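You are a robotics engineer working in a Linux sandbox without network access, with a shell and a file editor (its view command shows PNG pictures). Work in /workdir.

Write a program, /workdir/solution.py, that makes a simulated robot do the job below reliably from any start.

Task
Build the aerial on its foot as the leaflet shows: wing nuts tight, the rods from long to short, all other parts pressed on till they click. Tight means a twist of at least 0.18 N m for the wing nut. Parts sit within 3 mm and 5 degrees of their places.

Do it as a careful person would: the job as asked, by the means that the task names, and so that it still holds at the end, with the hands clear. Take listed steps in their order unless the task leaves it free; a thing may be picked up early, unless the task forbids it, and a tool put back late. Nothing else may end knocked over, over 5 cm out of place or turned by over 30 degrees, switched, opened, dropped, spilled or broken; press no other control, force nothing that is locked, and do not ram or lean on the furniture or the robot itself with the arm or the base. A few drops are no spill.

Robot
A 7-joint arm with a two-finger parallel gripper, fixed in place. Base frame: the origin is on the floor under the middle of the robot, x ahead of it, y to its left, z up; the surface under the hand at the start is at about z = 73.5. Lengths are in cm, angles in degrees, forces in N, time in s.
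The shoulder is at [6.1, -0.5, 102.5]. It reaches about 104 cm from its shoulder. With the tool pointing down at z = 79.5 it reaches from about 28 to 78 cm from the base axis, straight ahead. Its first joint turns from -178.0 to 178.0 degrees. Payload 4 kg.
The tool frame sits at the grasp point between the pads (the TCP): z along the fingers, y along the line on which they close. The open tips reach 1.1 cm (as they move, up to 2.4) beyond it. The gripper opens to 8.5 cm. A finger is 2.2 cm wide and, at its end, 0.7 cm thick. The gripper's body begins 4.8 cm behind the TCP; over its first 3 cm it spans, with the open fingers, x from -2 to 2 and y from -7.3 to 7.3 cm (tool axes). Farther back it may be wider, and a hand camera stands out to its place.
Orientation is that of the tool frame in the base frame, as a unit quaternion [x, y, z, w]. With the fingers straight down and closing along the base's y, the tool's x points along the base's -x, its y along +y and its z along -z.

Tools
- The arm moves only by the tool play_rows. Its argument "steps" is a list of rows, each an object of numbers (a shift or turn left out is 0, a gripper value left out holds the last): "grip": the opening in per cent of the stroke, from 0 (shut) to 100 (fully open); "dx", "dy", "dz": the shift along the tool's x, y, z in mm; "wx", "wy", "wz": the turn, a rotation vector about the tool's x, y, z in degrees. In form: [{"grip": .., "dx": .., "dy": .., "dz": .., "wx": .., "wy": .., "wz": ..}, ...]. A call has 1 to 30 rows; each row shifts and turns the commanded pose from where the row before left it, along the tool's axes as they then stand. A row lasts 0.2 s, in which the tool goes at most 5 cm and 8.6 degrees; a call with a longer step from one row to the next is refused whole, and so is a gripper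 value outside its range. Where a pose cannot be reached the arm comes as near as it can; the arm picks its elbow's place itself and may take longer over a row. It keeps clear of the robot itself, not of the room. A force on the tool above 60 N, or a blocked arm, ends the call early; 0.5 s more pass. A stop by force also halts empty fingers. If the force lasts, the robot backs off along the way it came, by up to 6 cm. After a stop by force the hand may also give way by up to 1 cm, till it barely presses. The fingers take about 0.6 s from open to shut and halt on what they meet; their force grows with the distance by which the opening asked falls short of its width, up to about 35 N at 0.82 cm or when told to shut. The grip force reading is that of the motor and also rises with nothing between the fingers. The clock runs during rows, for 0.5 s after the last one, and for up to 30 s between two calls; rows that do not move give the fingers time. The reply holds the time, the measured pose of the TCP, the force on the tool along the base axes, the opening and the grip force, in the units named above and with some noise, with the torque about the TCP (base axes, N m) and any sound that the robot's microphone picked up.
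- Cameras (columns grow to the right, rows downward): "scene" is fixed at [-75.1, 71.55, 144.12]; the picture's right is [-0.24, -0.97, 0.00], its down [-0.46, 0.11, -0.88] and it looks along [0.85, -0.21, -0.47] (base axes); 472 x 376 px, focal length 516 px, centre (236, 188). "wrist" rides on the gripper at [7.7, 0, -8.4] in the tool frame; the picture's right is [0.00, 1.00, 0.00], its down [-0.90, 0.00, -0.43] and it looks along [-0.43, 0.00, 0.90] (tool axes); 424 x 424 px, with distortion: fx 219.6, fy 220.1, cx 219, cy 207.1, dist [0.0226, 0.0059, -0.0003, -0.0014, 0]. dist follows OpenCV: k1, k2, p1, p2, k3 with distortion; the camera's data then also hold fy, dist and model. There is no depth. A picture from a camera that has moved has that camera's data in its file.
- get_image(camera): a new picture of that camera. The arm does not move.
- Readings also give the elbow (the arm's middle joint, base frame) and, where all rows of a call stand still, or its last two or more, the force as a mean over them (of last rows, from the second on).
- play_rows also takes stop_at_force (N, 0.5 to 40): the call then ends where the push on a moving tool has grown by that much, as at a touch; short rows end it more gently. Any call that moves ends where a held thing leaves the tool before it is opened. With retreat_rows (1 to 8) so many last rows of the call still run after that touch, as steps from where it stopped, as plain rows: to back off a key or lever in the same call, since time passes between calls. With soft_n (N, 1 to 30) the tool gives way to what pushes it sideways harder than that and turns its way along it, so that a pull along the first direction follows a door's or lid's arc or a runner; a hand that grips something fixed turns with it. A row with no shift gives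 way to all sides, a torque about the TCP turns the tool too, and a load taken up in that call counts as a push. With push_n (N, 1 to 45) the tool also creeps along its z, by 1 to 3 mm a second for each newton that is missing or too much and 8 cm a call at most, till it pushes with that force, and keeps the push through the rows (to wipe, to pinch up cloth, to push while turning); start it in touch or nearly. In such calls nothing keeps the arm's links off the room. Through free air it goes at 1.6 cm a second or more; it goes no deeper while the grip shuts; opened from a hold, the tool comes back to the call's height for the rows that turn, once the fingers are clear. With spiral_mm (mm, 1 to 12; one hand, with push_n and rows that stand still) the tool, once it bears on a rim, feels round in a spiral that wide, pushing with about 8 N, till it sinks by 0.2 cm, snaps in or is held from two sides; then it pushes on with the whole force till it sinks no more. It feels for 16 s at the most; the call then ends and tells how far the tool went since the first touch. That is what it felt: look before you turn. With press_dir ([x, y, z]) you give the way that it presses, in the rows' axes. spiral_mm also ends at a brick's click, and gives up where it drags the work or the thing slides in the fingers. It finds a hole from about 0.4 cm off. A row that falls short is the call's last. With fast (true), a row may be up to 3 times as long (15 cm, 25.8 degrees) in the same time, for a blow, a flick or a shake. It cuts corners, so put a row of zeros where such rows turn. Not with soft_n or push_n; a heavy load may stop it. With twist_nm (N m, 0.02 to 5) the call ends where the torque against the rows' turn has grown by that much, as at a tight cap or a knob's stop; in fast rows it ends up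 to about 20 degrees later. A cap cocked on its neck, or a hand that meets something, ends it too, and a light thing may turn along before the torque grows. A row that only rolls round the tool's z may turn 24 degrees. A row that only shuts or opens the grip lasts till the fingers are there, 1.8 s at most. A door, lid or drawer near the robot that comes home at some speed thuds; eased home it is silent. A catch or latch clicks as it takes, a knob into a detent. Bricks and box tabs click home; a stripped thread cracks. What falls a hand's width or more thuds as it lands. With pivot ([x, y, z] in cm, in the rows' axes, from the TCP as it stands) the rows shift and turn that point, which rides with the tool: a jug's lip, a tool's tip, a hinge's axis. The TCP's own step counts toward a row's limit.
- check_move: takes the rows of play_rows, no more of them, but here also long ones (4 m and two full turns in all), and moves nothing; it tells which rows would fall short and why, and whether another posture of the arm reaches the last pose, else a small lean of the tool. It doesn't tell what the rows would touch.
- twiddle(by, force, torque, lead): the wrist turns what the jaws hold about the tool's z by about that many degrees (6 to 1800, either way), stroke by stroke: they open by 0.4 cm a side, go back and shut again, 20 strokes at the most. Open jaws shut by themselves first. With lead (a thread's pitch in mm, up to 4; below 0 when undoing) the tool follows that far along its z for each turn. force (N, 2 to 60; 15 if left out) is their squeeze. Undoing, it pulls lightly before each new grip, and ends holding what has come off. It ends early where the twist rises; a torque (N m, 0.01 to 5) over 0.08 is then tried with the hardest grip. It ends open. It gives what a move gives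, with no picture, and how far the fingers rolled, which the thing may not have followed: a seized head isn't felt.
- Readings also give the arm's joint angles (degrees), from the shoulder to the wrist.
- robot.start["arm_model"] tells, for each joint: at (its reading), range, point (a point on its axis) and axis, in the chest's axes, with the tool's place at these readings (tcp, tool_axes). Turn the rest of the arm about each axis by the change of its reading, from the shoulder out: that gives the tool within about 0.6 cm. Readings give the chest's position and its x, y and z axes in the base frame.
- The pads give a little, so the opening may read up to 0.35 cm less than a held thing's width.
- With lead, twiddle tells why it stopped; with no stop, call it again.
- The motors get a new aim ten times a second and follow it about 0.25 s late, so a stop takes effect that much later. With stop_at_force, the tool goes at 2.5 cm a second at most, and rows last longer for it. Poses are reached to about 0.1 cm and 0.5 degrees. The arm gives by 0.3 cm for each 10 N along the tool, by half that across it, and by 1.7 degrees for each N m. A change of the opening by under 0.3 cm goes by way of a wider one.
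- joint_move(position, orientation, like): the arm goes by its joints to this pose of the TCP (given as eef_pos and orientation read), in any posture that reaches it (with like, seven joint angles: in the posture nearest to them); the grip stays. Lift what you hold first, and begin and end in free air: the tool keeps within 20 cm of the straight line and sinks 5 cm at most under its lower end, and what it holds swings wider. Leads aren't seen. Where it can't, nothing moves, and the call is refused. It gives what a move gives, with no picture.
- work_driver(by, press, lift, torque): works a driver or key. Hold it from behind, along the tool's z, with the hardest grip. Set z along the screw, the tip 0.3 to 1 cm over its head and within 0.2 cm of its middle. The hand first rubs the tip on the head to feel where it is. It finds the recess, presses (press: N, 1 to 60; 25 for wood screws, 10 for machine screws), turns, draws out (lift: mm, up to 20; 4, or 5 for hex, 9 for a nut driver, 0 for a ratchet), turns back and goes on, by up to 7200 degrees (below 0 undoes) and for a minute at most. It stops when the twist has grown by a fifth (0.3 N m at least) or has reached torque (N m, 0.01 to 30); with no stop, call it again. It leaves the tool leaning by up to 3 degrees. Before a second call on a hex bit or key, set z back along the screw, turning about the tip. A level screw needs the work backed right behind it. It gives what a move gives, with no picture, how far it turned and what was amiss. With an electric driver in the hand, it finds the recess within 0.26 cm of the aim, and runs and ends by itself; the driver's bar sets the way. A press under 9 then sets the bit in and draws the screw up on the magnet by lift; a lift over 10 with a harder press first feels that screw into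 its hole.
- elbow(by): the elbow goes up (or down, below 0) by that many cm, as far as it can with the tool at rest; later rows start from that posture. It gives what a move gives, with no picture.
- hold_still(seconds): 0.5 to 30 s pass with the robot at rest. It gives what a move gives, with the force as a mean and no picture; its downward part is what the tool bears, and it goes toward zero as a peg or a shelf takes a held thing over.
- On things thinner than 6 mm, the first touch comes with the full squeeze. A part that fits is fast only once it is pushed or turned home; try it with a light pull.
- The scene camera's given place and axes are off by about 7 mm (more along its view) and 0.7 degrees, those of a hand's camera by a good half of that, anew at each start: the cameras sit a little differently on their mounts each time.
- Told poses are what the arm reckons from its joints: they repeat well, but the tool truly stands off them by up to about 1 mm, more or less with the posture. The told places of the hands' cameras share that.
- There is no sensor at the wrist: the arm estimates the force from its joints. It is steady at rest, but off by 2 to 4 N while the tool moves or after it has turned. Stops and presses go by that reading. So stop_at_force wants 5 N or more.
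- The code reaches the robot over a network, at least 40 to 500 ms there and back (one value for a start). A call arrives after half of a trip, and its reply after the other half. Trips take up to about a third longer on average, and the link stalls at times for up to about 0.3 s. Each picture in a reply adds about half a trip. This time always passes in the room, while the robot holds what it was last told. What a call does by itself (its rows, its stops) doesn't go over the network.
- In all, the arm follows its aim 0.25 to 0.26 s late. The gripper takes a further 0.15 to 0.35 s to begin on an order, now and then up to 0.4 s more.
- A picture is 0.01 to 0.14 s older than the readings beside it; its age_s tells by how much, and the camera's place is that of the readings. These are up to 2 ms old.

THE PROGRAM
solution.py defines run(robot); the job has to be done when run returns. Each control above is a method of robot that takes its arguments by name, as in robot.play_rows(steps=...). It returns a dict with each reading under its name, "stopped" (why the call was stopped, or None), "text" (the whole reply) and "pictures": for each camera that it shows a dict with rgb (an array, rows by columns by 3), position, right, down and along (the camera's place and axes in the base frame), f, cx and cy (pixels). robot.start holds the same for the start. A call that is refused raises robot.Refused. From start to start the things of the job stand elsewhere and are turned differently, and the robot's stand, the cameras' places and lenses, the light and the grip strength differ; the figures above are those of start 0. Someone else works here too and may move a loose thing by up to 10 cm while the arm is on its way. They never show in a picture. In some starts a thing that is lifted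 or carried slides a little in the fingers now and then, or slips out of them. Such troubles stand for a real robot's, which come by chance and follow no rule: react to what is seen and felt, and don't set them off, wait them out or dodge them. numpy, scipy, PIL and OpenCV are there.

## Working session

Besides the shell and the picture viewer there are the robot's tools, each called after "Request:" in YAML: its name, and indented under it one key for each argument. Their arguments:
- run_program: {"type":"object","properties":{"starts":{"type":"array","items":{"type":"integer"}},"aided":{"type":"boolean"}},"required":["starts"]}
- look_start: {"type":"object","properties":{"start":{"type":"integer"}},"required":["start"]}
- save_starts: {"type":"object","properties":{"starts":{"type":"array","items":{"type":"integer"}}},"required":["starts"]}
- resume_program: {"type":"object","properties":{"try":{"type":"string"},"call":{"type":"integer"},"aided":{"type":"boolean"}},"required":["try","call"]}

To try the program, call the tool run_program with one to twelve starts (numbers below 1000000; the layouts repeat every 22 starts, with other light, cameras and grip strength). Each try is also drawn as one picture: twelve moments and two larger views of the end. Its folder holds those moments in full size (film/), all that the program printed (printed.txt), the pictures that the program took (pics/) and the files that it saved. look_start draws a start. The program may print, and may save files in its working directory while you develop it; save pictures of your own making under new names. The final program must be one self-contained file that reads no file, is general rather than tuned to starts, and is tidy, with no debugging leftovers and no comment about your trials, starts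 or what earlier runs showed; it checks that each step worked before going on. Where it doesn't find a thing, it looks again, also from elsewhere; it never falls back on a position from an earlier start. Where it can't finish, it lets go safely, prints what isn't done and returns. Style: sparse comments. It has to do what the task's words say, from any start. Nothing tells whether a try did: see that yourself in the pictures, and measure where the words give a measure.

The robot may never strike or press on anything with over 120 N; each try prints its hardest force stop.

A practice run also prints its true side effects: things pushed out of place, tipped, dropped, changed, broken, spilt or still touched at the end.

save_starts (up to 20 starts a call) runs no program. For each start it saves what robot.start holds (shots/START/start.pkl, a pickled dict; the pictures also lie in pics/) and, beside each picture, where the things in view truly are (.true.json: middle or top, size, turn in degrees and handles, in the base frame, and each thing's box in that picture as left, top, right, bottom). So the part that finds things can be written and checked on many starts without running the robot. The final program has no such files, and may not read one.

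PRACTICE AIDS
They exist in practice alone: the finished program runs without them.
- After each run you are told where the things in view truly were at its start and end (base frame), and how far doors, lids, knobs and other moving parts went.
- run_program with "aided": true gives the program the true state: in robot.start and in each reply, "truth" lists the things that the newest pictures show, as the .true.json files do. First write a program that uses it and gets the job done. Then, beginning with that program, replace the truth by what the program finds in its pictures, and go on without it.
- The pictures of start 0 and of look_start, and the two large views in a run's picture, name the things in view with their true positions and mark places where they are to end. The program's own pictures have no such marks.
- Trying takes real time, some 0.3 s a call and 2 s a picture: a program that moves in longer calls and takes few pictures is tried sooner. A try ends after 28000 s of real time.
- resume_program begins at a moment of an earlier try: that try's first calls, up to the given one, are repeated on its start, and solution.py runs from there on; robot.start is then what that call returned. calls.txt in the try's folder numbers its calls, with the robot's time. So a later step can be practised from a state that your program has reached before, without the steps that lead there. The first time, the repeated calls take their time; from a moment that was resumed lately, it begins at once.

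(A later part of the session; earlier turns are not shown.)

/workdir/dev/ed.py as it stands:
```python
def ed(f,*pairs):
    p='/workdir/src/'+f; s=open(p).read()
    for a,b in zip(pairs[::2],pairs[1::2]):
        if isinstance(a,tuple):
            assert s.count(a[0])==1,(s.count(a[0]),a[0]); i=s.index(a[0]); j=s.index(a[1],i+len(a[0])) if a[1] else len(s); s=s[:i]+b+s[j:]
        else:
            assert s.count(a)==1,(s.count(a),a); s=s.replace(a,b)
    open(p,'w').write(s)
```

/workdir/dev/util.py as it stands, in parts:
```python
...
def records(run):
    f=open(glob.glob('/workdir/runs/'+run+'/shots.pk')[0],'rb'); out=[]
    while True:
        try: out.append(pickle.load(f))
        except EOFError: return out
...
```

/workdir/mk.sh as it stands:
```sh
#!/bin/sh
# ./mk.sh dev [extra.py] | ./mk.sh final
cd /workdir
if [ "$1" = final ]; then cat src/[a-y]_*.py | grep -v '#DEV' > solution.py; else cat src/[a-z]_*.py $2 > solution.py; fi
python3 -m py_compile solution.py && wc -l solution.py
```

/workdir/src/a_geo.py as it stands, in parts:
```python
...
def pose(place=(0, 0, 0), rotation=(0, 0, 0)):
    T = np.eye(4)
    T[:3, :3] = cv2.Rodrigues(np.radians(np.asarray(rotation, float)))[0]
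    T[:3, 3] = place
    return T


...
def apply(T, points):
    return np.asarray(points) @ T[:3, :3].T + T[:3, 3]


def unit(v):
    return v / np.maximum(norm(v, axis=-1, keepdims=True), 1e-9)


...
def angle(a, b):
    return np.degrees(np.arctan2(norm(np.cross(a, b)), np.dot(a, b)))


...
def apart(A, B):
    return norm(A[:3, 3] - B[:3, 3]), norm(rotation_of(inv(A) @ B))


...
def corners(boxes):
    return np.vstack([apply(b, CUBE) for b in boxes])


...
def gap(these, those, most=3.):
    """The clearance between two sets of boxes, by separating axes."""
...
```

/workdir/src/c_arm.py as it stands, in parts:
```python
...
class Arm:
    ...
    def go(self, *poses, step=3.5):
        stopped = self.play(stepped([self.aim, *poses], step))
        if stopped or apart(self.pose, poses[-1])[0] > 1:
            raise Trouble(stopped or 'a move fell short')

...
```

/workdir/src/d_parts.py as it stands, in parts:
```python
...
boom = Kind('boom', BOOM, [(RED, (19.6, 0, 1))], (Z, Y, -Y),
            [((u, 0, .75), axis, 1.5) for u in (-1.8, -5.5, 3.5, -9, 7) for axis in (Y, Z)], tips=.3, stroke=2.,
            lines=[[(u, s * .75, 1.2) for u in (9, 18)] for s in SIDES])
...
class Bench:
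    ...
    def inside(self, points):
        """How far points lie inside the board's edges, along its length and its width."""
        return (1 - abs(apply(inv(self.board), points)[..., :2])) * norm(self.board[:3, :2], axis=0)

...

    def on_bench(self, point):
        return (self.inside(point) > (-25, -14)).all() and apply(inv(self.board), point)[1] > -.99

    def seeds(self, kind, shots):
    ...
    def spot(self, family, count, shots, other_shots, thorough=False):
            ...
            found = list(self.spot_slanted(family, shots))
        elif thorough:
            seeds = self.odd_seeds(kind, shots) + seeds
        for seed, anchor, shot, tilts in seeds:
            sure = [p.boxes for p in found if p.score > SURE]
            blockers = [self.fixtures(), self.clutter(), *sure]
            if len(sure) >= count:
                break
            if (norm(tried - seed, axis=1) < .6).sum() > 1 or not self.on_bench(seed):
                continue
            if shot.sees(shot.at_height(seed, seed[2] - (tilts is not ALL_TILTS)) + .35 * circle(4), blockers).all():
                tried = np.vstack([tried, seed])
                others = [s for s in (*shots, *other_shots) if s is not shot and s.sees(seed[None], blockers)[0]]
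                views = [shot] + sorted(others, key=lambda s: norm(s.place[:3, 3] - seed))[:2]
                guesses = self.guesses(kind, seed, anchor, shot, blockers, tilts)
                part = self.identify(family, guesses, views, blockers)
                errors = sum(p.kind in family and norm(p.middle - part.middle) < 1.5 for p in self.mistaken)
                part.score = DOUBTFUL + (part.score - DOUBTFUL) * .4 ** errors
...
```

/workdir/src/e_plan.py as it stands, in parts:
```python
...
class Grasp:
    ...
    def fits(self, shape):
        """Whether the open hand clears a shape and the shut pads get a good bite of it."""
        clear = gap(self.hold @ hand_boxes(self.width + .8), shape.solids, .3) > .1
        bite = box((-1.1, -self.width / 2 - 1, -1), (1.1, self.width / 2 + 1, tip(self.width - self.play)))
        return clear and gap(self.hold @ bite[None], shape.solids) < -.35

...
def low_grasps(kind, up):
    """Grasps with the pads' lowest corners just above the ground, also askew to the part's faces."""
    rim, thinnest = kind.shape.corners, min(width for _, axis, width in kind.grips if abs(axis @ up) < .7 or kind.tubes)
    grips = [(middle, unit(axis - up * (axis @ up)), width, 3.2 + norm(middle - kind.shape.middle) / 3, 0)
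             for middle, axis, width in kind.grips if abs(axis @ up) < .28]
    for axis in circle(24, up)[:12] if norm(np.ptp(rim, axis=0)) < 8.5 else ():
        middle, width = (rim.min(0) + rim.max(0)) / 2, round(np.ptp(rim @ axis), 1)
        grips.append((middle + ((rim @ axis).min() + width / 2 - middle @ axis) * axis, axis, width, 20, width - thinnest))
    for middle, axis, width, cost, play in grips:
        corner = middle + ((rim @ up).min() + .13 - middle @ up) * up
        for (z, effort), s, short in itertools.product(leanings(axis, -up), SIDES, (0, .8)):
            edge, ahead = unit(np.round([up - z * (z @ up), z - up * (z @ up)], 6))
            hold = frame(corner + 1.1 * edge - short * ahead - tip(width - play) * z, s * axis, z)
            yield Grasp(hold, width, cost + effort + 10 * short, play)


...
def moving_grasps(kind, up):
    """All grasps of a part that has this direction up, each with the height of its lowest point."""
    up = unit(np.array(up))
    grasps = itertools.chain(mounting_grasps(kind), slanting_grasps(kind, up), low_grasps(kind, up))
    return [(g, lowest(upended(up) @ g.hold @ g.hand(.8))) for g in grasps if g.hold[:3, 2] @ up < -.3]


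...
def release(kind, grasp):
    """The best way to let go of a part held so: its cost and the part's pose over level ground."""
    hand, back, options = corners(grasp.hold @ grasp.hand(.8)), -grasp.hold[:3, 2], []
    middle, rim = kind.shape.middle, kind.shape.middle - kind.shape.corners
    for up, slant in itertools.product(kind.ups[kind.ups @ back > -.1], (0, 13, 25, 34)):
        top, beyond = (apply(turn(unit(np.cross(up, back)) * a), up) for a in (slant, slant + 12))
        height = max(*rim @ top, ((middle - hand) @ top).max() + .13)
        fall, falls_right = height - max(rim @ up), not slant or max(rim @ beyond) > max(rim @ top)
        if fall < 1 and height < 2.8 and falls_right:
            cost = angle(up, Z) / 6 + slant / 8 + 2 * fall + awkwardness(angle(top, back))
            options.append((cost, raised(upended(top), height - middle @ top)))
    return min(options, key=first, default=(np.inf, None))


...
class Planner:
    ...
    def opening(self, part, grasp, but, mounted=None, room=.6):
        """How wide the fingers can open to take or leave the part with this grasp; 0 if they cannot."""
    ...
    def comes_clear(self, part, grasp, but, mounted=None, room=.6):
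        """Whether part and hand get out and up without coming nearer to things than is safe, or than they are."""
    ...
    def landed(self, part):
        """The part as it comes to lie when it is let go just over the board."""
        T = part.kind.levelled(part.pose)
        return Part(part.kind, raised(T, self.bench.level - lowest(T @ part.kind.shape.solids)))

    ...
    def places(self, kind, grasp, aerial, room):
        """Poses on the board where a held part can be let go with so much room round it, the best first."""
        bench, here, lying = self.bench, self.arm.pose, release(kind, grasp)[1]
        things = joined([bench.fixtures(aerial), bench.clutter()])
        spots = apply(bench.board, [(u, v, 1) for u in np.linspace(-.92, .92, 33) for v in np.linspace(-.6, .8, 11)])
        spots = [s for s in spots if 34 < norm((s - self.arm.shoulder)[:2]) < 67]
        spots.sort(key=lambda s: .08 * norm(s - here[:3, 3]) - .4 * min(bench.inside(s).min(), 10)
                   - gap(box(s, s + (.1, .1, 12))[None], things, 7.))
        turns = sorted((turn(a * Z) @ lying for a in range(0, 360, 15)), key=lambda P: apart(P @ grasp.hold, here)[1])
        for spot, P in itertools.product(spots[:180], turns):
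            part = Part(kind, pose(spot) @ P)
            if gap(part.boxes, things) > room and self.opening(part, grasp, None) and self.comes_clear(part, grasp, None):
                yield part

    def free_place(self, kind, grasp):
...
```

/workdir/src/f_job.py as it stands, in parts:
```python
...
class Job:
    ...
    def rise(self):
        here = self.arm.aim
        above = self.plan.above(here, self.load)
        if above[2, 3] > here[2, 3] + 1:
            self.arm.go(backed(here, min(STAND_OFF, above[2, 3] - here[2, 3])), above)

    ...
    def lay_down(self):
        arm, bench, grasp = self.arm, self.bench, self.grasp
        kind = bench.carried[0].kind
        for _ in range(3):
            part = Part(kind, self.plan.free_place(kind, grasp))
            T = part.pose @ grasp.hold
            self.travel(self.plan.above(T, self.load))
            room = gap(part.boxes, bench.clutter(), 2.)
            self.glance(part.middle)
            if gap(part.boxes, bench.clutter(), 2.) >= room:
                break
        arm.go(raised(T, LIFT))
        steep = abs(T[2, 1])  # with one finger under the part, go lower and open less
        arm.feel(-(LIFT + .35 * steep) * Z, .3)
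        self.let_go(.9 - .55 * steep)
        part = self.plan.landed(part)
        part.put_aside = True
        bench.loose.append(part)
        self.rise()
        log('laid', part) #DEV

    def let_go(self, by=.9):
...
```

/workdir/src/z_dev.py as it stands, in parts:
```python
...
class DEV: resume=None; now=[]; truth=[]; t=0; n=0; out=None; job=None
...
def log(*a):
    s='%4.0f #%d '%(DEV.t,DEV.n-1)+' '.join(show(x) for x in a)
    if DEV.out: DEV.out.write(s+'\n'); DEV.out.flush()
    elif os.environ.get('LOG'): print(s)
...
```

```bash
cd /workdir && cat > /tmp/e.py <<'EOF'
exec(open('/workdir/dev/ed.py').read())
ed('d_parts.py',
'''    def on_bench(self, point):
        return (self.inside(point) > (-25, -14)).all() and apply(inv(self.board), point)[1] > -.99
''','''    def on_bench(self, point, overhang=0):
        along, across = self.inside(point) + overhang
        return along > -25 and across > (-14 if apply(inv(self.board), point)[1] > 0 else .2)
''',
'''or not self.on_bench(seed):
                continue''','''or not self.on_bench(seed, norm(anchor[:2])):
                continue''')
ed('e_plan.py',
'''            if gap(part.boxes, things) > room and self.opening(part, grasp, None) and self.comes_clear(part, grasp, None):
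                yield part
''','''            clear = bench.inside(corners(part.boxes)).min() > 0 and gap(part.boxes, things) > room
            if clear and self.opening(part, grasp, None) and self.comes_clear(part, grasp, None):
                yield part
''')
EOF
python3 /tmp/e.py; cat dev/p1.py; cat dev/s1.py; cat dev/hs.py; cat dev/sm.sh
```

```text
exec(open('/workdir/dev/util.py').read())
import json
INV={v:KINDS[k] for k,v in NM.items()}
for i in map(int,sys.argv[1:]):
    T=[]
    for c in('scene','wrist'):
        for x in json.load(open(f'/workdir/shots/{i}/pics/000_{c}.true.json'))['things']:
            if not any(x['centre']==y['centre'] for y in T): T.append(x)
    b=Bench(); b.foot=tpose(T[0]); b.board=b.foot@box((-43,-22.5,-1.1),(43,15.5,0)); b.leaflet=[[b.foot@pose(19*Y,-28*X)@box((-22,0,-1),(22,15,30))]]
    for t in T[1:]:
        if t['name'] in INV:
            P=tpose(t); k=INV[t['name']]
            if t['tilt']>60: P=P@turn(round(t['tilt']/90)*90*Y); P=raised(P,t['foot_top_z'][0]-lowest(P@k.shape.solids))
            elif t['tilt']>5: continue
            b.loose.append(Part(k,P))
    arm=Arm(FakeRobot); pl=Planner(arm,b); out=[]; t0=time.time()
    def goto(T,load):
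        try:
            r=pl.route(T,load)
            if len(r)>1: out.append('detour%d'%len(r))
        except Trouble: out.append('NOWAY'); return
        arm.reading=dict(arm.reading,**{'eef_pos':T[:3,3],'orientation':Rotation.from_matrix(T[:3,:3]).as_quat(),'joint angles':r[-1][1],'width':3.})
    def fetch(p,g):
        T=p.pose@g.hold; load=joined([g.hand(0),inv(T)@p.boxes]); goto(pl.lookouts(T)[0],g.hand(0)); goto(pl.above(T,load),g.hand(0)); b.loose.remove(p); return load
    def move(p):
        t=time.time(); g=pl.for_moving(p)
        if not g: out.append('NOGRASP '+p.kind.name); b.loose.remove(p); return
        load=fetch(p,g); P=pl.free_place(p.kind,g); goto(pl.above(P@g.hold,load),load)
        out.append('%s w%.1f s%.0f>%.0f t%.0f (%.0f,%.0f) %.1fs'%(p.kind.name[:4],g.width,angle((p.pose@g.hold)[:3,2],-Z),angle((P@g.hold)[:3,2],-Z),angle(P[:3,2],Z),*(inv(b.foot)@P)[:2,3],time.time()-t))
        P=P@turn(swing(np.round(P[2,:3]),P[2,:3])); b.loose.append(Part(p.kind,raised(P,b.level-lowest(P@p.kind.shape.solids))))
    kinds=[k for k,_ in LEAFLET]
    for kind,place in LEAFLET:
        if kind is boom:
            for p in list(b.loose):
                A=finished_aerial(kinds.index(p.kind)+kinds.count(p.kind)-1)
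                if gap(raised(p.boxes,7),b.aerial(A),10.)<9 and p.kind is not boom and not pl.direct(p,p,A,1.2): move(p)
            out.append('|')
        for _ in range(4):
            c=[p for p in b.loose if p.kind is kind]
            if not c: break
            p=min(c,key=lambda p:norm(p.middle-arm.shoulder)); g=pl.direct(p,p)
            if g:
                load=fetch(p,g); S=max([pose(place,y*Z) for y in {boom:(0,),nut:(90,270)}.get(kind,(0,180))],key=lambda S:(S@g.hold)[:3,0]@(-1,1,0))
                goto(pl.above(b.foot@S@g.hold,load),load); break
            move(p)
        b.mounted.append(Part(kind,pose(place)))
    print(i,'%.0fs'%(time.time()-t0),'; '.join(out))
exec(open('/workdir/dev/util.py').read())
# s1.py run:kind:first shot of a tour ... thorough search + grasp
ims=[]
for a in sys.argv[1:]:
    run,k,n=a.split(':'); n=int(n); R=records(run); kind=next(v for m,v in KINDS.items() if m.startswith(k)); fam=family_of(kind)
    cam,b=restore(R[n]); S=[mkshot(d,cam) for d in R[n:n+8]]; DEV.truth=[t for s in S for t in s.truth]; arm=Arm(FakeRobot); pl=Planner(arm,b)
    for th in (0,1):
        t0=time.time(); P=b.spot(fam,max(b.wanted(fam),1),S,(),th); print(a,th,'%.0fs'%(time.time()-t0),*[show(p) for p in (P+b.spare)[:3]])
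    if P:
        g=pl.for_moving(P[0]); print('   grasp',g and (g.width,g.opening,round(angle((P[0].pose@g.hold)[:3,2],-Z)),g.hold[:3,3].round(1)))
        ims+=[overlay(o,min(int(220*(np.ptp(kind.shape.corners,axis=0).max()+4)/norm(P[0].middle-o.shot.place[:3,3])),420),280) for o in P[0].fit.lines]
if ims: tile(ims,6)
import sys,glob,re
for d in sorted(glob.glob('/workdir/runs/%s_*'%sys.argv[1])):
    L=open(d+'/log.txt').read().split('\n'); print('==',d.split('/')[-1],sum('MOUNTED' in l for l in L),L[-2][:40],*open(d+'/printed.txt').read().split('\n')[-3:])
    s=''
    for l in L:
        w=l.split()
        if len(w)<3: continue
        if w[2]=='DROP': s+=' %s DROP %s %s'%(w[1],w[3],re.sub(r'\.\d+','',l[l.index('['):])); seen=0
        elif w[2]=='take': s+=' %s%s'%('M' if ' mount ' in l else 'm',(re.search(r' T(\d+)>',l) or [0,''])[1])
        elif w[2]=='TROUBLE' and w[3]!='dropped':
            t=' !'+' '.join(x for x in w[3:] if x!='the')[:38]+';'
            s+='+' if s.rstrip('+').endswith(t) else t
        elif w[2] in('pressed','CRASH','slack'): s+=' '+w[2]
        elif w[2]=='MOUNTED':
            if '!' in s or len(sys.argv)>2 or s.count('m')>4 or 'pressed' in s: print(s,'OK')
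            s=''
        elif w[2]=='AT': print(s,'FAIL',*w[3:]); s=''
    if s: print(s)
#!/bin/sh
for d in /workdir/runs/$1_*; do echo "== $(basename $d) $(grep -c MOUNTED $d/log.txt) $(tail -1 $d/log.txt) $(tail -2 $d/printed.txt | tr '\n' ' ')"; grep -E "TROUBLE|HEARD|TIGHT|slack|snug|pressed|CRASH|Error|refused| rim " $d/log.txt | cut -c1-${2:-110}; done
```

```bash
cd /workdir && cat > /tmp/e.py <<'EOF'
exec(open('/workdir/dev/ed.py').read())
ed('e_plan.py',
'''            clear = bench.inside(corners(part.boxes)).min() > 0 and gap(part.boxes, things) > room
''','''            clear = gap(part.boxes, things) > room
''')
EOF
python3 /tmp/e.py; timeout 500 python3 dev/s1.py 028_start18:boom:21; ./mk.sh final; awk 'length>120{print FILENAME": "FNR": "length}' solution.py
```

```text
028_start18:boom:21 0 1s <boom 0.68 (36.6,28.4) t90 e-1.14,0.17,0.04 y-0>
028_start18:boom:21 1 2s <boom 0.68 (36.6,28.4) t90 e-1.14,0.17,0.04 y-0>
   grasp (1.5, 3.9, 0, array([-1.8, -2.4,  0.8]))
2025 solution.py
solution.py: 1309: 123
```

```bash
cd /workdir && cat ex/x9.py; cat > /tmp/e.py <<'EOF'
exec(open('/workdir/dev/ed.py').read())
ed('e_plan.py',
'''        if fall < 1 and height < 2.8 and falls_right:
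''','''        stays_on_finger = slant > 30 and height > max(rim @ top) + .2
        if fall < 1 and height < 2.8 and falls_right and not stays_on_finger:
''',
'''        grips.append((middle + ((rim @ axis).min() + width / 2 - middle @ axis) * axis, axis, width, 20, width - thinnest))
''','''        middle = middle + ((rim @ axis).min() + width / 2 - middle @ axis) * axis
        grips.append((middle, axis, width, 20, width - thinnest))
''')
EOF
python3 /tmp/e.py; cat > /tmp/t.py <<'EOF'
exec(open('/workdir/dev/util.py').read())
o=[]
for g,low in moving_grasps(boom,(0,1.,0)):
    c,P=release(boom,g)
    if P is not None and g.fits(boom.shape): o.append((c+g.cost,angle(P[2,:3],Z),g.hold[:3,3].round(2).tolist(),angle((P@g.hold)[:3,2],-Z),low))
for x in sorted(o)[:6]: print(x)
EOF
python3 /tmp/t.py
```

```text
def mess(kind, grasp):
    """The best way to let go of a part held so: its cost and the part's pose over level ground."""
    hand, back, options = corners(grasp.hold @ grasp.hand(.8)), -grasp.hold[:3, 2], []
    middle, rim = kind.shape.middle, kind.shape.middle - kind.shape.corners
    for up, slant in itertools.product(kind.ups[kind.ups @ back > -.1], (0, 13, 25, 34)):
        top, beyond = (apply(turn(unit(np.cross(up, back)) * a), up) for a in (slant, slant + 12))
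        height = max(*rim @ top, ((middle - hand) @ top).max() + .13)
        fall, falls_right = height - max(rim @ up), not slant or max(rim @ beyond) > max(rim @ top)
        if fall < 1 and height < 2.8 and falls_right:
            cost = abs(angle(up, Z)-(90 if kind is boom else 180)) / 3 + slant / 8 + 2 * fall + awkwardness(angle(top, back))
            options.append((cost, raised(upended(top), height - middle @ top)))
    return min(options, key=first, default=(np.inf, None))



_release,_handy=release,Planner.handy
def build(self):
    global release
    self.persist(self.get_bearings); self.persist(self.survey); b=self.bench
    for kind in (boom,reflector,dipole,cover):
        def spoil(): self.take(self.find(kind),False); self.lay_down()
        def right():
            for _ in range(4):
                p=self.find(kind); self.approach(p,True)
                if p.pose[2,2]>.99: log('UPRIGHT',p); self.rise(); return
                self.take(p,True); self.lay_down()
        try:
            release=functools.lru_cache(20000)(mess); Planner.handy=lambda s,p,a,r: s.for_moving(p,180,3)
            for _ in range(1 if kind is boom else 2): self.persist(spoil)
            release,Planner.handy=_release,_handy; log('SPOILED')
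            self.persist(right)
        except Trouble: log('FAIL')
Job.build=build
(np.float64(15.543333333333333), np.float64(90.0), [-1.8, 1.8, 0.75], np.float64(3.508354649267438e-15), np.float64(-0.6000000000000001))
(np.float64(15.543333333333333), np.float64(90.0), [-1.8, 1.8, 0.75], np.float64(3.508354649267438e-15), np.float64(-0.6000000000000001))
(np.float64(16.289076501614957), np.float64(90.0), [-2.11, 1.77, 0.75], np.float64(10.0), np.float64(-0.7818976472409485))
(np.float64(16.289076501614957), np.float64(90.0), [-2.11, 1.77, 0.75], np.float64(10.0), np.float64(-0.7818976472409485))
(np.float64(16.289076501614957), np.float64(90.0), [-1.49, 1.77, 0.75], np.float64(10.0), np.float64(-0.7818976472409485))
(np.float64(16.289076501614957), np.float64(90.0), [-1.49, 1.77, 0.75], np.float64(10.0), np.float64(-0.7818976472409485))
```

```bash
cd /workdir && awk '$1>104 && $1<120' runs/028_start18/calls.log | cut -c1-250; python3 - <<'EOF'
exec(open('/workdir/dev/util.py').read())
R=records('028_start18'); print(R[18]['state']['hold'])
EOF
```

```text
105.0 joint_move 0   [48.48, 13.38, 95.95] F [-0.1, 0.2, -2.4] T [0.07, 0.1, 0.06] w 1.49 32.3 j [-1, 31, -1, 89, -27, 75, 58]   
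107.2 joint_move 0   [52.41, 12.54, 98.99] F [-1.4, 1.4, -1.9] T [-0.03, 0.06, -0.06] w 1.49 31.4 j [-15, 35, 1, 95, -55, 79, 42]   
109.3 joint_move 0   [38.29, 12.62, 91.68] F [0.0, 0.8, -0.7] T [-0.05, 0.03, 0.15] w 1.49 31.6 j [-22, 33, 0, 125, -57, 67, 67]   
111.2 play_rows 5   [38.28, 25.07, 80.09] F [0.3, 0.4, -2.3] T [0.08, 0.15, 0.13] w 1.49 31.3 j [-9, 52, -10, 130, -88, 48, 91]   
113.8 play_rows 10  {'stop_at_force': 7.0} [38.34, 25.12, 77.35] F [-0.8, 0.1, 0.1] T [-0.14, 0.02, 0.12] w 1.49 31.4 j [-9, 57, -10, 128, -91, 48, 96]   
115.0 play_rows 1 22.753286295232083  [38.33, 25.13, 77.4] F [-0.1, 0.0, 2.2] T [-0.06, 0.03, -0.01] w 1.95 0.0 j [-9, 57, -10, 128, -91, 48, 96]   
117.2 play_rows 7   [38.32, 12.66, 91.85] F [-1.0, 0.8, 0.8] T [0.02, -0.09, -0.18] w 1.95 0.1 j [-22, 32, 0, 125, -57, 67, 67]   
(array([[-1.   ,  0.   ,  0.   , -1.8  ],
       [ 0.   ,  1.   ,  0.   ,  0.   ],
       [ 0.   ,  0.   , -1.   ,  3.148],
       [ 0.   ,  0.   ,  0.   ,  1.   ]]), 1.5)
```

```bash
cd /workdir && cat > /tmp/e.py <<'EOF'
exec(open('/workdir/dev/ed.py').read())
ed('e_plan.py',
'''        stays_on_finger = slant > 30 and height > max(rim @ top) + .2
        if fall < 1 and height < 2.8 and falls_right and not stays_on_finger:
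''','''        tumbles = slant > 30 and height > max(rim @ top) + .6
        if fall < 1 and height < 2.8 and falls_right and not tumbles:
''')
EOF
python3 /tmp/e.py; python3 /tmp/t.py | cut -c1-150
sed -e 's/if fall < 1 and height < 2.8 and falls_right:/if fall < 1 and height < 2.8 and falls_right and not (slant>30 and height>max(rim@top)+.6):/' -e 's/for kind in (boom,reflector,dipole,cover)/for kind in (boom,boom)/' ex/x9.py > ex/x10.py; ./mk.sh dev ex/x10.py
```

```text
(np.float64(12.13008792185018), np.float64(34.00000000000001), [-1.8, 2.7, 0.75], np.float64(55.99999999999999), np.float64(0.2999999999999998))
(np.float64(12.13008792185018), np.float64(34.00000000000001), [-1.8, 2.7, 0.75], np.float64(55.99999999999999), np.float64(0.2999999999999998))
(np.float64(13.363421255183514), np.float64(34.00000000000001), [-5.5, 2.7, 0.75], np.float64(55.99999999999999), np.float64(0.2999999999999998))
(np.float64(13.363421255183514), np.float64(34.00000000000001), [-5.5, 2.7, 0.75], np.float64(55.99999999999999), np.float64(0.2999999999999998))
(np.float64(13.410087921850181), np.float64(34.00000000000001), [3.5, 2.7, 0.75], np.float64(55.99999999999999), np.float64(0.2999999999999998))
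(np.float64(13.410087921850181), np.float64(34.00000000000001), [3.5, 2.7, 0.75], np.float64(55.99999999999999), np.float64(0.2999999999999998))
2151 solution.py
```

Request:
run_program:
  starts: [18,15]
  aided: true

```text
start 18: the program ran to its end; ended at 320 s after 188 calls; force stops 0; side effects: none; picture: runs/029_start18/film.png
truly, at the start (base frame, cm): aerial foot middle [48.7, 3.0, 80.0], turned -90.0 degrees; boom saddle middle [46.2, 16.5, 75.3], turned -90.0 degrees; aerial boom middle [34.7, 3.1, 75.3], turned -90.0 degrees; clamp plate middle [46.2, -10.5, 75.0], turned -90.0 degrees; wing nut middle [63.2, 24.7, 75.5], turned 86.0 degrees; wing nut middle [58.5, -11.0, 75.5], turned -101.0 degrees; reflector rod middle [53.4, 42.5, 75.7], turned 97.0 degrees; dipole loop middle [48.7, 36.0, 75.8], turned -90.0 degrees; balun block middle [60.7, 9.4, 75.6], turned -61.0 degrees; dipole cover middle [60.6, 18.4, 75.3], turned -9.0 degrees; long director rod middle [45.7, -34.2, 75.7], turned -90.0 degrees; long director rod middle [63.3, -5.4, 75.7], turned -1.0 degrees; medium director rod middle [45.7, -19.8, 75.7], turned -90.0 degrees; medium director rod middle [48.3, -29.6, 75.7], turned -82.0 degrees; short director rod middle [48.0, -46.0, 74.6], turned -2.0 degrees; short director rod middle [54.8, -47.1, 74.6], turned -21.0 degrees
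truly, at the end (base frame, cm): aerial foot middle [48.7, 3.0, 80.0], turned -90.0 degrees; boom saddle middle [46.2, 16.5, 75.3], turned -90.0 degrees; aerial boom middle [37.7, 28.1, 75.3], turned 180.0 degrees; clamp plate middle [46.2, -10.5, 75.0], turned -90.0 degrees; wing nut middle [63.2, 24.7, 75.5], turned 86.0 degrees; wing nut middle [58.5, -11.0, 75.5], turned -101.0 degrees; reflector rod middle [53.4, 42.5, 75.7], turned 97.0 degrees; dipole loop middle [48.7, 36.0, 75.8], turned -90.0 degrees; balun block middle [60.7, 9.4, 75.6], turned -61.0 degrees; dipole cover middle [60.6, 18.4, 75.3], turned -9.0 degrees; long director rod middle [45.7, -34.2, 75.7], turned -90.0 degrees; long director rod middle [63.3, -5.4, 75.7], turned -1.0 degrees; medium director rod middle [45.7, -19.8, 75.7], turned -90.0 degrees; medium director rod middle [48.3, -29.6, 75.7], turned -82.0 degrees; short director rod middle [48.0, -46.0, 74.6], turned -2.0 degrees; short director rod middle [54.8, -47.1, 74.6], turned -21.0 degrees
Trouble: the boom is not where it was seen.
Trouble: the boom is not where it was seen.
Trouble: no boom is in sight.
Trouble: no boom is in sight.
Trouble: no boom is in sight.
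Not mounted: saddle, boom, clamp plate, wing nut, wing nut, dipole, reflector, balun, cover, long rod, long rod, medium rod, medium rod, short rod, short rod.
Wing nuts tight: 0 of 2. Clicks missing: 0.

start 15: the program ran to its end; ended at 267 s after 149 calls; force stops 0; side effects: none; picture: runs/029_start15/film.png
truly, at the start (base frame, cm): aerial foot middle [53.5, 29.5, 80.0], turned -45.0 degrees; boom saddle middle [42.2, 37.3, 75.3], turned -45.0 degrees; aerial boom middle [43.5, 19.7, 75.3], turned -45.0 degrees; clamp plate middle [61.3, 18.2, 75.0], turned -45.0 degrees; wing nut middle [52.7, 44.9, 75.5], turned 42.0 degrees; wing nut middle [74.2, 21.8, 75.5], turned -62.0 degrees; reflector rod middle [27.3, 63.3, 75.7], turned 146.0 degrees; dipole loop middle [30.9, 56.9, 75.8], turned 131.0 degrees; balun block middle [56.8, 41.6, 75.6], turned -136.0 degrees; dipole cover middle [41.3, 49.4, 75.3], turned -140.0 degrees; long director rod middle [74.0, -7.1, 75.7], turned 15.0 degrees; long director rod middle [82.9, 19.6, 75.7], turned 138.0 degrees; medium director rod middle [67.5, 11.3, 75.7], turned -45.0 degrees; medium director rod middle [86.6, -6.5, 74.6], turned 57.0 degrees; short director rod middle [92.2, 2.7, 74.6], turned 84.0 degrees; short director rod middle [72.6, 6.2, 75.7], turned -45.0 degrees
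truly, at the end (base frame, cm): aerial foot middle [53.5, 29.5, 80.0], turned -45.0 degrees; boom saddle middle [42.2, 37.3, 75.3], turned -45.0 degrees; aerial boom middle [24.4, 42.8, 75.3], turned -135.0 degrees; clamp plate middle [61.3, 18.2, 75.0], turned -45.0 degrees; wing nut middle [52.7, 44.9, 75.5], turned 42.0 degrees; reflector rod middle [27.3, 63.3, 75.7], turned 146.0 degrees; dipole loop middle [30.9, 56.9, 75.8], turned 131.0 degrees; balun block middle [56.8, 41.6, 75.6], turned -136.0 degrees; dipole cover middle [41.3, 49.4, 75.3], turned -140.0 degrees; long director rod middle [74.0, -7.1, 75.7], turned 15.0 degrees; long director rod middle [82.9, 19.6, 75.7], turned 138.0 degrees; medium director rod middle [67.5, 11.3, 75.7], turned -45.0 degrees; medium director rod middle [86.6, -6.5, 74.6], turned 57.0 degrees; short director rod middle [92.2, 2.7, 74.6], turned 84.0 degrees; short director rod middle [72.6, 6.2, 75.7], turned -45.0 degrees; beige work board middle [51.0, 27.0, 74.0], turned -45.0 degrees
Trouble: the boom is not where it was seen.
Trouble: the boom is not where it was seen.
Trouble: no boom is in sight.
Trouble: no boom is in sight.
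Not mounted: saddle, boom, clamp plate, wing nut, wing nut, dipole, reflector, balun, cover, long rod, long rod, medium rod, medium rod, short rod, short rod.
Wing nuts tight: 0 of 2. Clicks missing: 0.
```

```bash
cd /workdir && grep -hE "take|laid|confirm|SPOILED|UPRIGHT|FAIL|TROU|search <boom" runs/029_start*/log.txt | cut -c1-170
```

```text
  73 #15 search <boom 0.82 (43.5,19.7) t0 e0.04,0.03,0.03 y0>
  90 #17 confirm <boom 0.82 (43.5,19.7) t0 e0.04,0.03,0.03 y0> <boom 0.79 (43.6,19.7) t0 e0.05,0.01,0.04 y0>
  94 #18 confirm <boom 0.79 (43.6,19.7) t0 e0.05,0.01,0.04 y0> <boom 0.82 (43.6,19.7) t0 e0.06,0.01,0.04 y0>
  94 #18 take <boom 0.82 (43.6,19.7) t0 e0.06,0.01,0.04 y0> move 1.50 3.90 0.00 [29 32 1.00 109 -.90 39 -73]
 114 #19 laid <boom 1.00 (25.1,42.2) t90 e-8.81,8.79,-14.87 y0 T56>
 114 #19 SPOILED
 124 #21 confirm <boom 1.00 (25.1,42.2) t90 e0.59,-0.71,0.03 y0> <boom 0.28 (24.8,43.2) t0 e0.33,0.35,0.04 y-0>
 124 #21 TROUBLE the boom is not where it was seen
 128 #22 search <boom 0.53 (24.5,42.9) t0 e-0.02,-0.05,0.03 y-0>
 137 #23 confirm <boom 0.53 (24.5,42.9) t0 e-0.02,-0.05,0.03 y-0> <boom 0.81 (24.4,42.9) t0 e-0.06,-0.01,0.03 y-0>
 141 #24 confirm <boom 0.81 (24.4,42.9) t0 e-0.06,-0.01,0.03 y-0> <boom 0.85 (24.5,42.9) t0 e-0.04,-0.01,0.04 y-0>
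 141 #24 UPRIGHT <boom 0.85 (24.5,42.9) t0 e-0.04,-0.01,0.04 y-0>
 154 #26 confirm <boom 0.85 (24.5,42.9) t0 e-0.04,-0.01,0.04 y-0> <boom 0.77 (24.4,42.9) t0 e-0.06,-0.04,0.03 y-0>
 157 #27 confirm <boom 0.77 (24.4,42.9) t0 e-0.06,-0.04,0.03 y-0> <boom 0.82 (24.4,42.9) t0 e-0.06,-0.05,0.03 y-0>
 157 #27 take <boom 0.82 (24.4,42.9) t0 e-0.06,-0.05,0.03 y-0> move 1.50 3.90 0.01 [66 37 .00 98 .10 45 -21]
 180 #28 laid <boom 1.00 (25.1,42.2) t90 e0.59,-0.71,0.03 y0>
 180 #28 SPOILED
 186 #30 confirm <boom 1.00 (25.1,42.2) t90 e0.69,-0.61,0.03 y0> <boom 0.28 (24.8,43.2) t0 e0.38,0.37,0.03 y-0>
 186 #30 TROUBLE the boom is not where it was seen
 208 #38 TROUBLE no boom is in sight
 229 #46 TROUBLE no boom is in sight
 233 #47 search <boom 0.43 (24.4,42.8) t0 e0.02,-0.03,0.03 y-0>
 251 #54 search <boom 0.43 (24.4,42.8) t0 e0.02,-0.03,0.03 y-0>
 262 #55 confirm <boom 0.43 (24.4,42.8) t0 e0.02,-0.03,0.03 y-0> <boom 0.81 (24.4,42.8) t0 e0.00,-0.00,0.03 y-0>
 266 #56 confirm <boom 0.81 (24.4,42.8) t0 e0.00,-0.00,0.03 y-0> <boom 0.86 (24.4,42.8) t0 e-0.00,0.01,0.03 y-0>
 266 #56 UPRIGHT <boom 0.86 (24.4,42.8) t0 e-0.00,0.01,0.03 y-0>
  71 #14 search <boom 0.79 (34.8,3.1) t0 e0.07,0.02,0.06 y0>
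  88 #16 confirm <boom 0.79 (34.8,3.1) t0 e0.07,0.02,0.06 y0> <boom 0.80 (34.8,3.1) t0 e0.09,-0.02,0.06 y0>
  91 #17 confirm <boom 0.80 (34.8,3.1) t0 e0.09,-0.02,0.06 y0> <boom 0.83 (34.8,3.1) t0 e0.08,-0.01,0.06 y0>
  91 #17 take <boom 0.83 (34.8,3.1) t0 e0.08,-0.01,0.06 y0> move 1.50 3.90 0.01 [7.80 20 .90 133 -1.10 27 84]
 116 #18 laid <boom 1.00 (37.6,27.1) t90 e-0.01,12.52,-14.84 y0 T56>
 116 #18 SPOILED
 126 #20 confirm <boom 1.00 (37.6,27.1) t90 e-0.11,-0.98,0.06 y0> <boom 0.30 (37.1,28.1) t0 e-0.60,0.01,0.06 y0>
 126 #20 TROUBLE the boom is not where it was seen
 134 #23 search <boom 0.36 (37.1,28.2) t0 e-0.61,0.07,0.06 y0>
 147 #28 search <boom 0.36 (37.1,28.2) t0 e-0.61,0.07,0.06 y0>
 156 #29 confirm <boom 0.36 (37.1,28.2) t0 e-0.61,0.07,0.06 y0> <boom 0.80 (37.7,28.1) t0 e0.00,0.02,0.06 y0>
 160 #30 confirm <boom 0.80 (37.7,28.1) t0 e0.00,0.02,0.06 y0> <boom 0.86 (37.7,28.1) t0 e-0.02,0.02,0.06 y0>
 160 #30 UPRIGHT <boom 0.86 (37.7,28.1) t0 e-0.02,0.02,0.06 y0>
 174 #32 confirm <boom 0.86 (37.7,28.1) t0 e-0.02,0.02,0.06 y0> <boom 0.82 (37.7,28.1) t0 e-0.02,0.03,0.05 y0>
 177 #33 confirm <boom 0.82 (37.7,28.1) t0 e-0.02,0.03,0.05 y0> <boom 0.85 (37.7,28.1) t0 e-0.04,0.03,0.06 y0>
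 177 #33 take <boom 0.85 (37.7,28.1) t0 e-0.04,0.03,0.06 y0> move 1.50 3.90 0.01 [41 33 -.10 107 .00 40 -41]
 200 #34 laid <boom 1.00 (37.6,27.1) t90 e-0.11,-0.98,0.06 y0>
 200 #34 SPOILED
 209 #36 confirm <boom 1.00 (37.6,27.1) t90 e-0.11,-0.98,0.06 y0> <boom 0.33 (37.0,28.1) t90 e-0.73,0.03,0.06 y-0>
 209 #36 TROUBLE the boom is not where it was seen
 214 #37 search <boom 0.39 (37.7,28.3) t13 e-0.00,0.21,0.07 y-0>
 235 #44 TROUBLE no boom is in sight
 250 #50 search <boom 0.37 (37.7,28.4) t13 e-0.03,0.29,-0.16 y-0>
 256 #52 TROUBLE no boom is in sight
 278 #60 TROUBLE no boom is in sight
 292 #66 search <boom 0.37 (37.7,28.4) t15 e-0.03,0.28,-0.08 y-0>
 297 #68 search <boom 0.41 (37.7,28.3) t14 e-0.02,0.24,0.09 y-0>
 297 #68 search <boom 0.41 (37.7,28.3) t14 e-0.02,0.24,0.09 y-0>
 306 #70 confirm <boom 0.41 (37.7,28.3) t14 e-0.02,0.24,0.09 y-0> <boom 0.86 (37.6,28.1) t0 e-0.06,0.02,0.06 y-0>
 318 #71 confirm <boom 0.86 (37.6,28.1) t0 e-0.06,0.02,0.06 y-0> <boom 0.87 (37.7,28.1) t0 e-0.03,0.03,0.07 y-0>
 318 #71 UPRIGHT <boom 0.87 (37.7,28.1) t0 e-0.03,0.03,0.07 y-0>
```

```bash
cd /workdir && cat > /tmp/e.py <<'EOF'
exec(open('/workdir/dev/ed.py').read())
ed('e_plan.py',
'''            clear = gap(part.boxes, things) > room
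''','''            clear = bench.inside(corners(part.boxes)).min() > -4 and gap(part.boxes, things) > room
''')
ed('f_job.py',
'''        part = self.plan.landed(part)
        part.put_aside = True
        bench.loose.append(part)
        self.rise()
        log('laid', part) #DEV
''','''        lying = self.plan.landed(part)
        lying.put_aside = True
        bench.loose.append(lying)
        if apart(part.pose, lying.pose)[1] > 30:  # it stands on an edge: the upper finger draws it over
            arm.go(pose(.1 * Z - 1.5 * unit(T[:3, 2] * (1, 1, 0))) @ arm.aim, step=.3)
        self.rise()
        log('laid', lying) #DEV
''')
EOF
python3 /tmp/e.py; ./mk.sh dev ex/x10.py
```

```text
2153 solution.py
```

Request:
run_program:
  starts: [18,15]
  aided: true

```text
start 18: the program ran to its end; ended at 631 s after 341 calls; force stops 0; side effects: none; picture: runs/030_start18/film.png
truly, at the start (base frame, cm): aerial foot middle [48.7, 3.0, 80.0], turned -90.0 degrees; boom saddle middle [46.2, 16.5, 75.3], turned -90.0 degrees; aerial boom middle [34.7, 3.1, 75.3], turned -90.0 degrees; clamp plate middle [46.2, -10.5, 75.0], turned -90.0 degrees; wing nut middle [63.2, 24.7, 75.5], turned 86.0 degrees; wing nut middle [58.5, -11.0, 75.5], turned -101.0 degrees; reflector rod middle [53.4, 42.5, 75.7], turned 97.0 degrees; dipole loop middle [48.7, 36.0, 75.8], turned -90.0 degrees; balun block middle [60.7, 9.4, 75.6], turned -61.0 degrees; dipole cover middle [60.6, 18.4, 75.3], turned -9.0 degrees; long director rod middle [45.7, -34.2, 75.7], turned -90.0 degrees; long director rod middle [63.3, -5.4, 75.7], turned -1.0 degrees; medium director rod middle [45.7, -19.8, 75.7], turned -90.0 degrees; medium director rod middle [48.3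, -29.6, 75.7], turned -82.0 degrees; short director rod middle [48.0, -46.0, 74.6], turned -2.0 degrees; short director rod middle [54.8, -47.1, 74.6], turned -21.0 degrees
truly, at the end (base frame, cm): aerial foot middle [48.7, 3.0, 80.0], turned -90.0 degrees; boom saddle middle [46.3, 16.4, 75.3], turned -90.0 degrees; aerial boom middle [47.8, 26.0, 75.3], turned -150.0 degrees; clamp plate middle [46.2, -10.5, 75.0], turned -90.0 degrees; wing nut middle [63.2, 24.7, 75.5], turned 86.0 degrees; wing nut middle [58.5, -11.0, 75.5], turned -101.0 degrees; reflector rod middle [53.4, 42.5, 75.7], turned 97.0 degrees; dipole loop middle [48.7, 36.0, 75.8], turned -90.0 degrees; balun block middle [60.7, 9.4, 75.6], turned -61.0 degrees; dipole cover middle [60.6, 18.4, 75.3], turned -9.0 degrees; long director rod middle [45.7, -34.2, 75.7], turned -90.0 degrees; long director rod middle [63.3, -5.4, 75.7], turned -1.0 degrees; medium director rod middle [45.7, -19.8, 75.7], turned -90.0 degrees; medium director rod middle [48.3, -29.6, 75.7], turned -82.0 degrees; short director rod middle [48.0, -46.0, 74.6], turned -2.0 degrees; short director rod middle [54.8, -47.1, 74.6], turned -21.0 degrees
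Trouble: the boom is not where it was seen.
Trouble: the boom is not where it was seen.
Trouble: the boom is not where it was seen.
Trouble: the boom is not where it was seen.
Trouble: the boom is not where it was seen.
Not mounted: saddle, boom, clamp plate, wing nut, wing nut, dipole, reflector, balun, cover, long rod, long rod, medium rod, medium rod, short rod, short rod.
Wing nuts tight: 0 of 2. Clicks missing: 0.

start 15: the program ran to its end; ended at 1089 s after 634 calls; force stops 0; side effects: none; picture: runs/030_start15/film.png
truly, at the start (base frame, cm): aerial foot middle [53.5, 29.5, 80.0], turned -45.0 degrees; boom saddle middle [42.2, 37.3, 75.3], turned -45.0 degrees; aerial boom middle [43.5, 19.7, 75.3], turned -45.0 degrees; clamp plate middle [61.3, 18.2, 75.0], turned -45.0 degrees; wing nut middle [52.7, 44.9, 75.5], turned 42.0 degrees; wing nut middle [74.2, 21.8, 75.5], turned -62.0 degrees; reflector rod middle [27.3, 63.3, 75.7], turned 146.0 degrees; dipole loop middle [30.9, 56.9, 75.8], turned 131.0 degrees; balun block middle [56.8, 41.6, 75.6], turned -136.0 degrees; dipole cover middle [41.3, 49.4, 75.3], turned -140.0 degrees; long director rod middle [74.0, -7.1, 75.7], turned 15.0 degrees; long director rod middle [82.9, 19.6, 75.7], turned 138.0 degrees; medium director rod middle [67.5, 11.3, 75.7], turned -45.0 degrees; medium director rod middle [86.6, -6.5, 74.6], turned 57.0 degrees; short director rod middle [92.2, 2.7, 74.6], turned 84.0 degrees; short director rod middle [72.6, 6.2, 75.7], turned -45.0 degrees
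truly, at the end (base frame, cm): aerial foot middle [53.5, 29.5, 80.0], turned -45.0 degrees; boom saddle middle [42.5, 37.0, 75.3], turned -45.0 degrees; aerial boom middle [31.1, 47.5, 75.3], turned -135.0 degrees; clamp plate middle [61.3, 18.2, 75.0], turned -45.0 degrees; wing nut middle [52.7, 44.9, 75.5], turned 42.0 degrees; reflector rod middle [27.3, 63.3, 75.7], turned 146.0 degrees; dipole loop middle [30.9, 56.9, 75.8], turned 131.0 degrees; balun block middle [56.8, 41.6, 75.6], turned -136.0 degrees; dipole cover middle [41.3, 49.4, 75.3], turned -140.0 degrees; long director rod middle [74.0, -7.1, 75.7], turned 15.0 degrees; long director rod middle [82.9, 19.6, 75.7], turned 138.0 degrees; medium director rod middle [67.5, 11.3, 75.7], turned -45.0 degrees; medium director rod middle [86.6, -6.5, 74.6], turned 57.0 degrees; short director rod middle [92.2, 2.7, 74.6], turned 84.0 degrees; short director rod middle [72.6, 6.2, 75.7], turned -45.0 degrees; beige work board middle [51.0, 27.0, 74.0], turned -45.0 degrees
Trouble: stopped in row 5: the held thing left the tool; the commanded pose is now the measured one.
Trouble: the boom is not where it was seen.
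Trouble: the boom is not where it was seen.
Trouble: the boom is not where it was seen.
Trouble: the boom is not where it was seen.
Trouble: the boom is not where it was seen.
Trouble: the boom is not where it was seen.
Trouble: the boom is not where it was seen.
Trouble: the boom is not where it was seen.
Trouble: the boom is not where it was seen.
Trouble: the boom is not where it was seen.
Trouble: the boom is not where it was seen.
Trouble: the boom is not where it was seen.
Trouble: the boom is not where it was seen.
Trouble: the boom is not where it was seen.
Trouble: the boom is not where it was seen.
Trouble: the boom is not where it was seen.
Trouble: the boom is not where it was seen.
Trouble: the boom is not where it was seen.
Not mounted: saddle, boom, clamp plate, wing nut, wing nut, dipole, reflector, balun, cover, long rod, long rod, medium rod, medium rod, short rod, short rod.
Wing nuts tight: 0 of 2. Clicks missing: 0.
```

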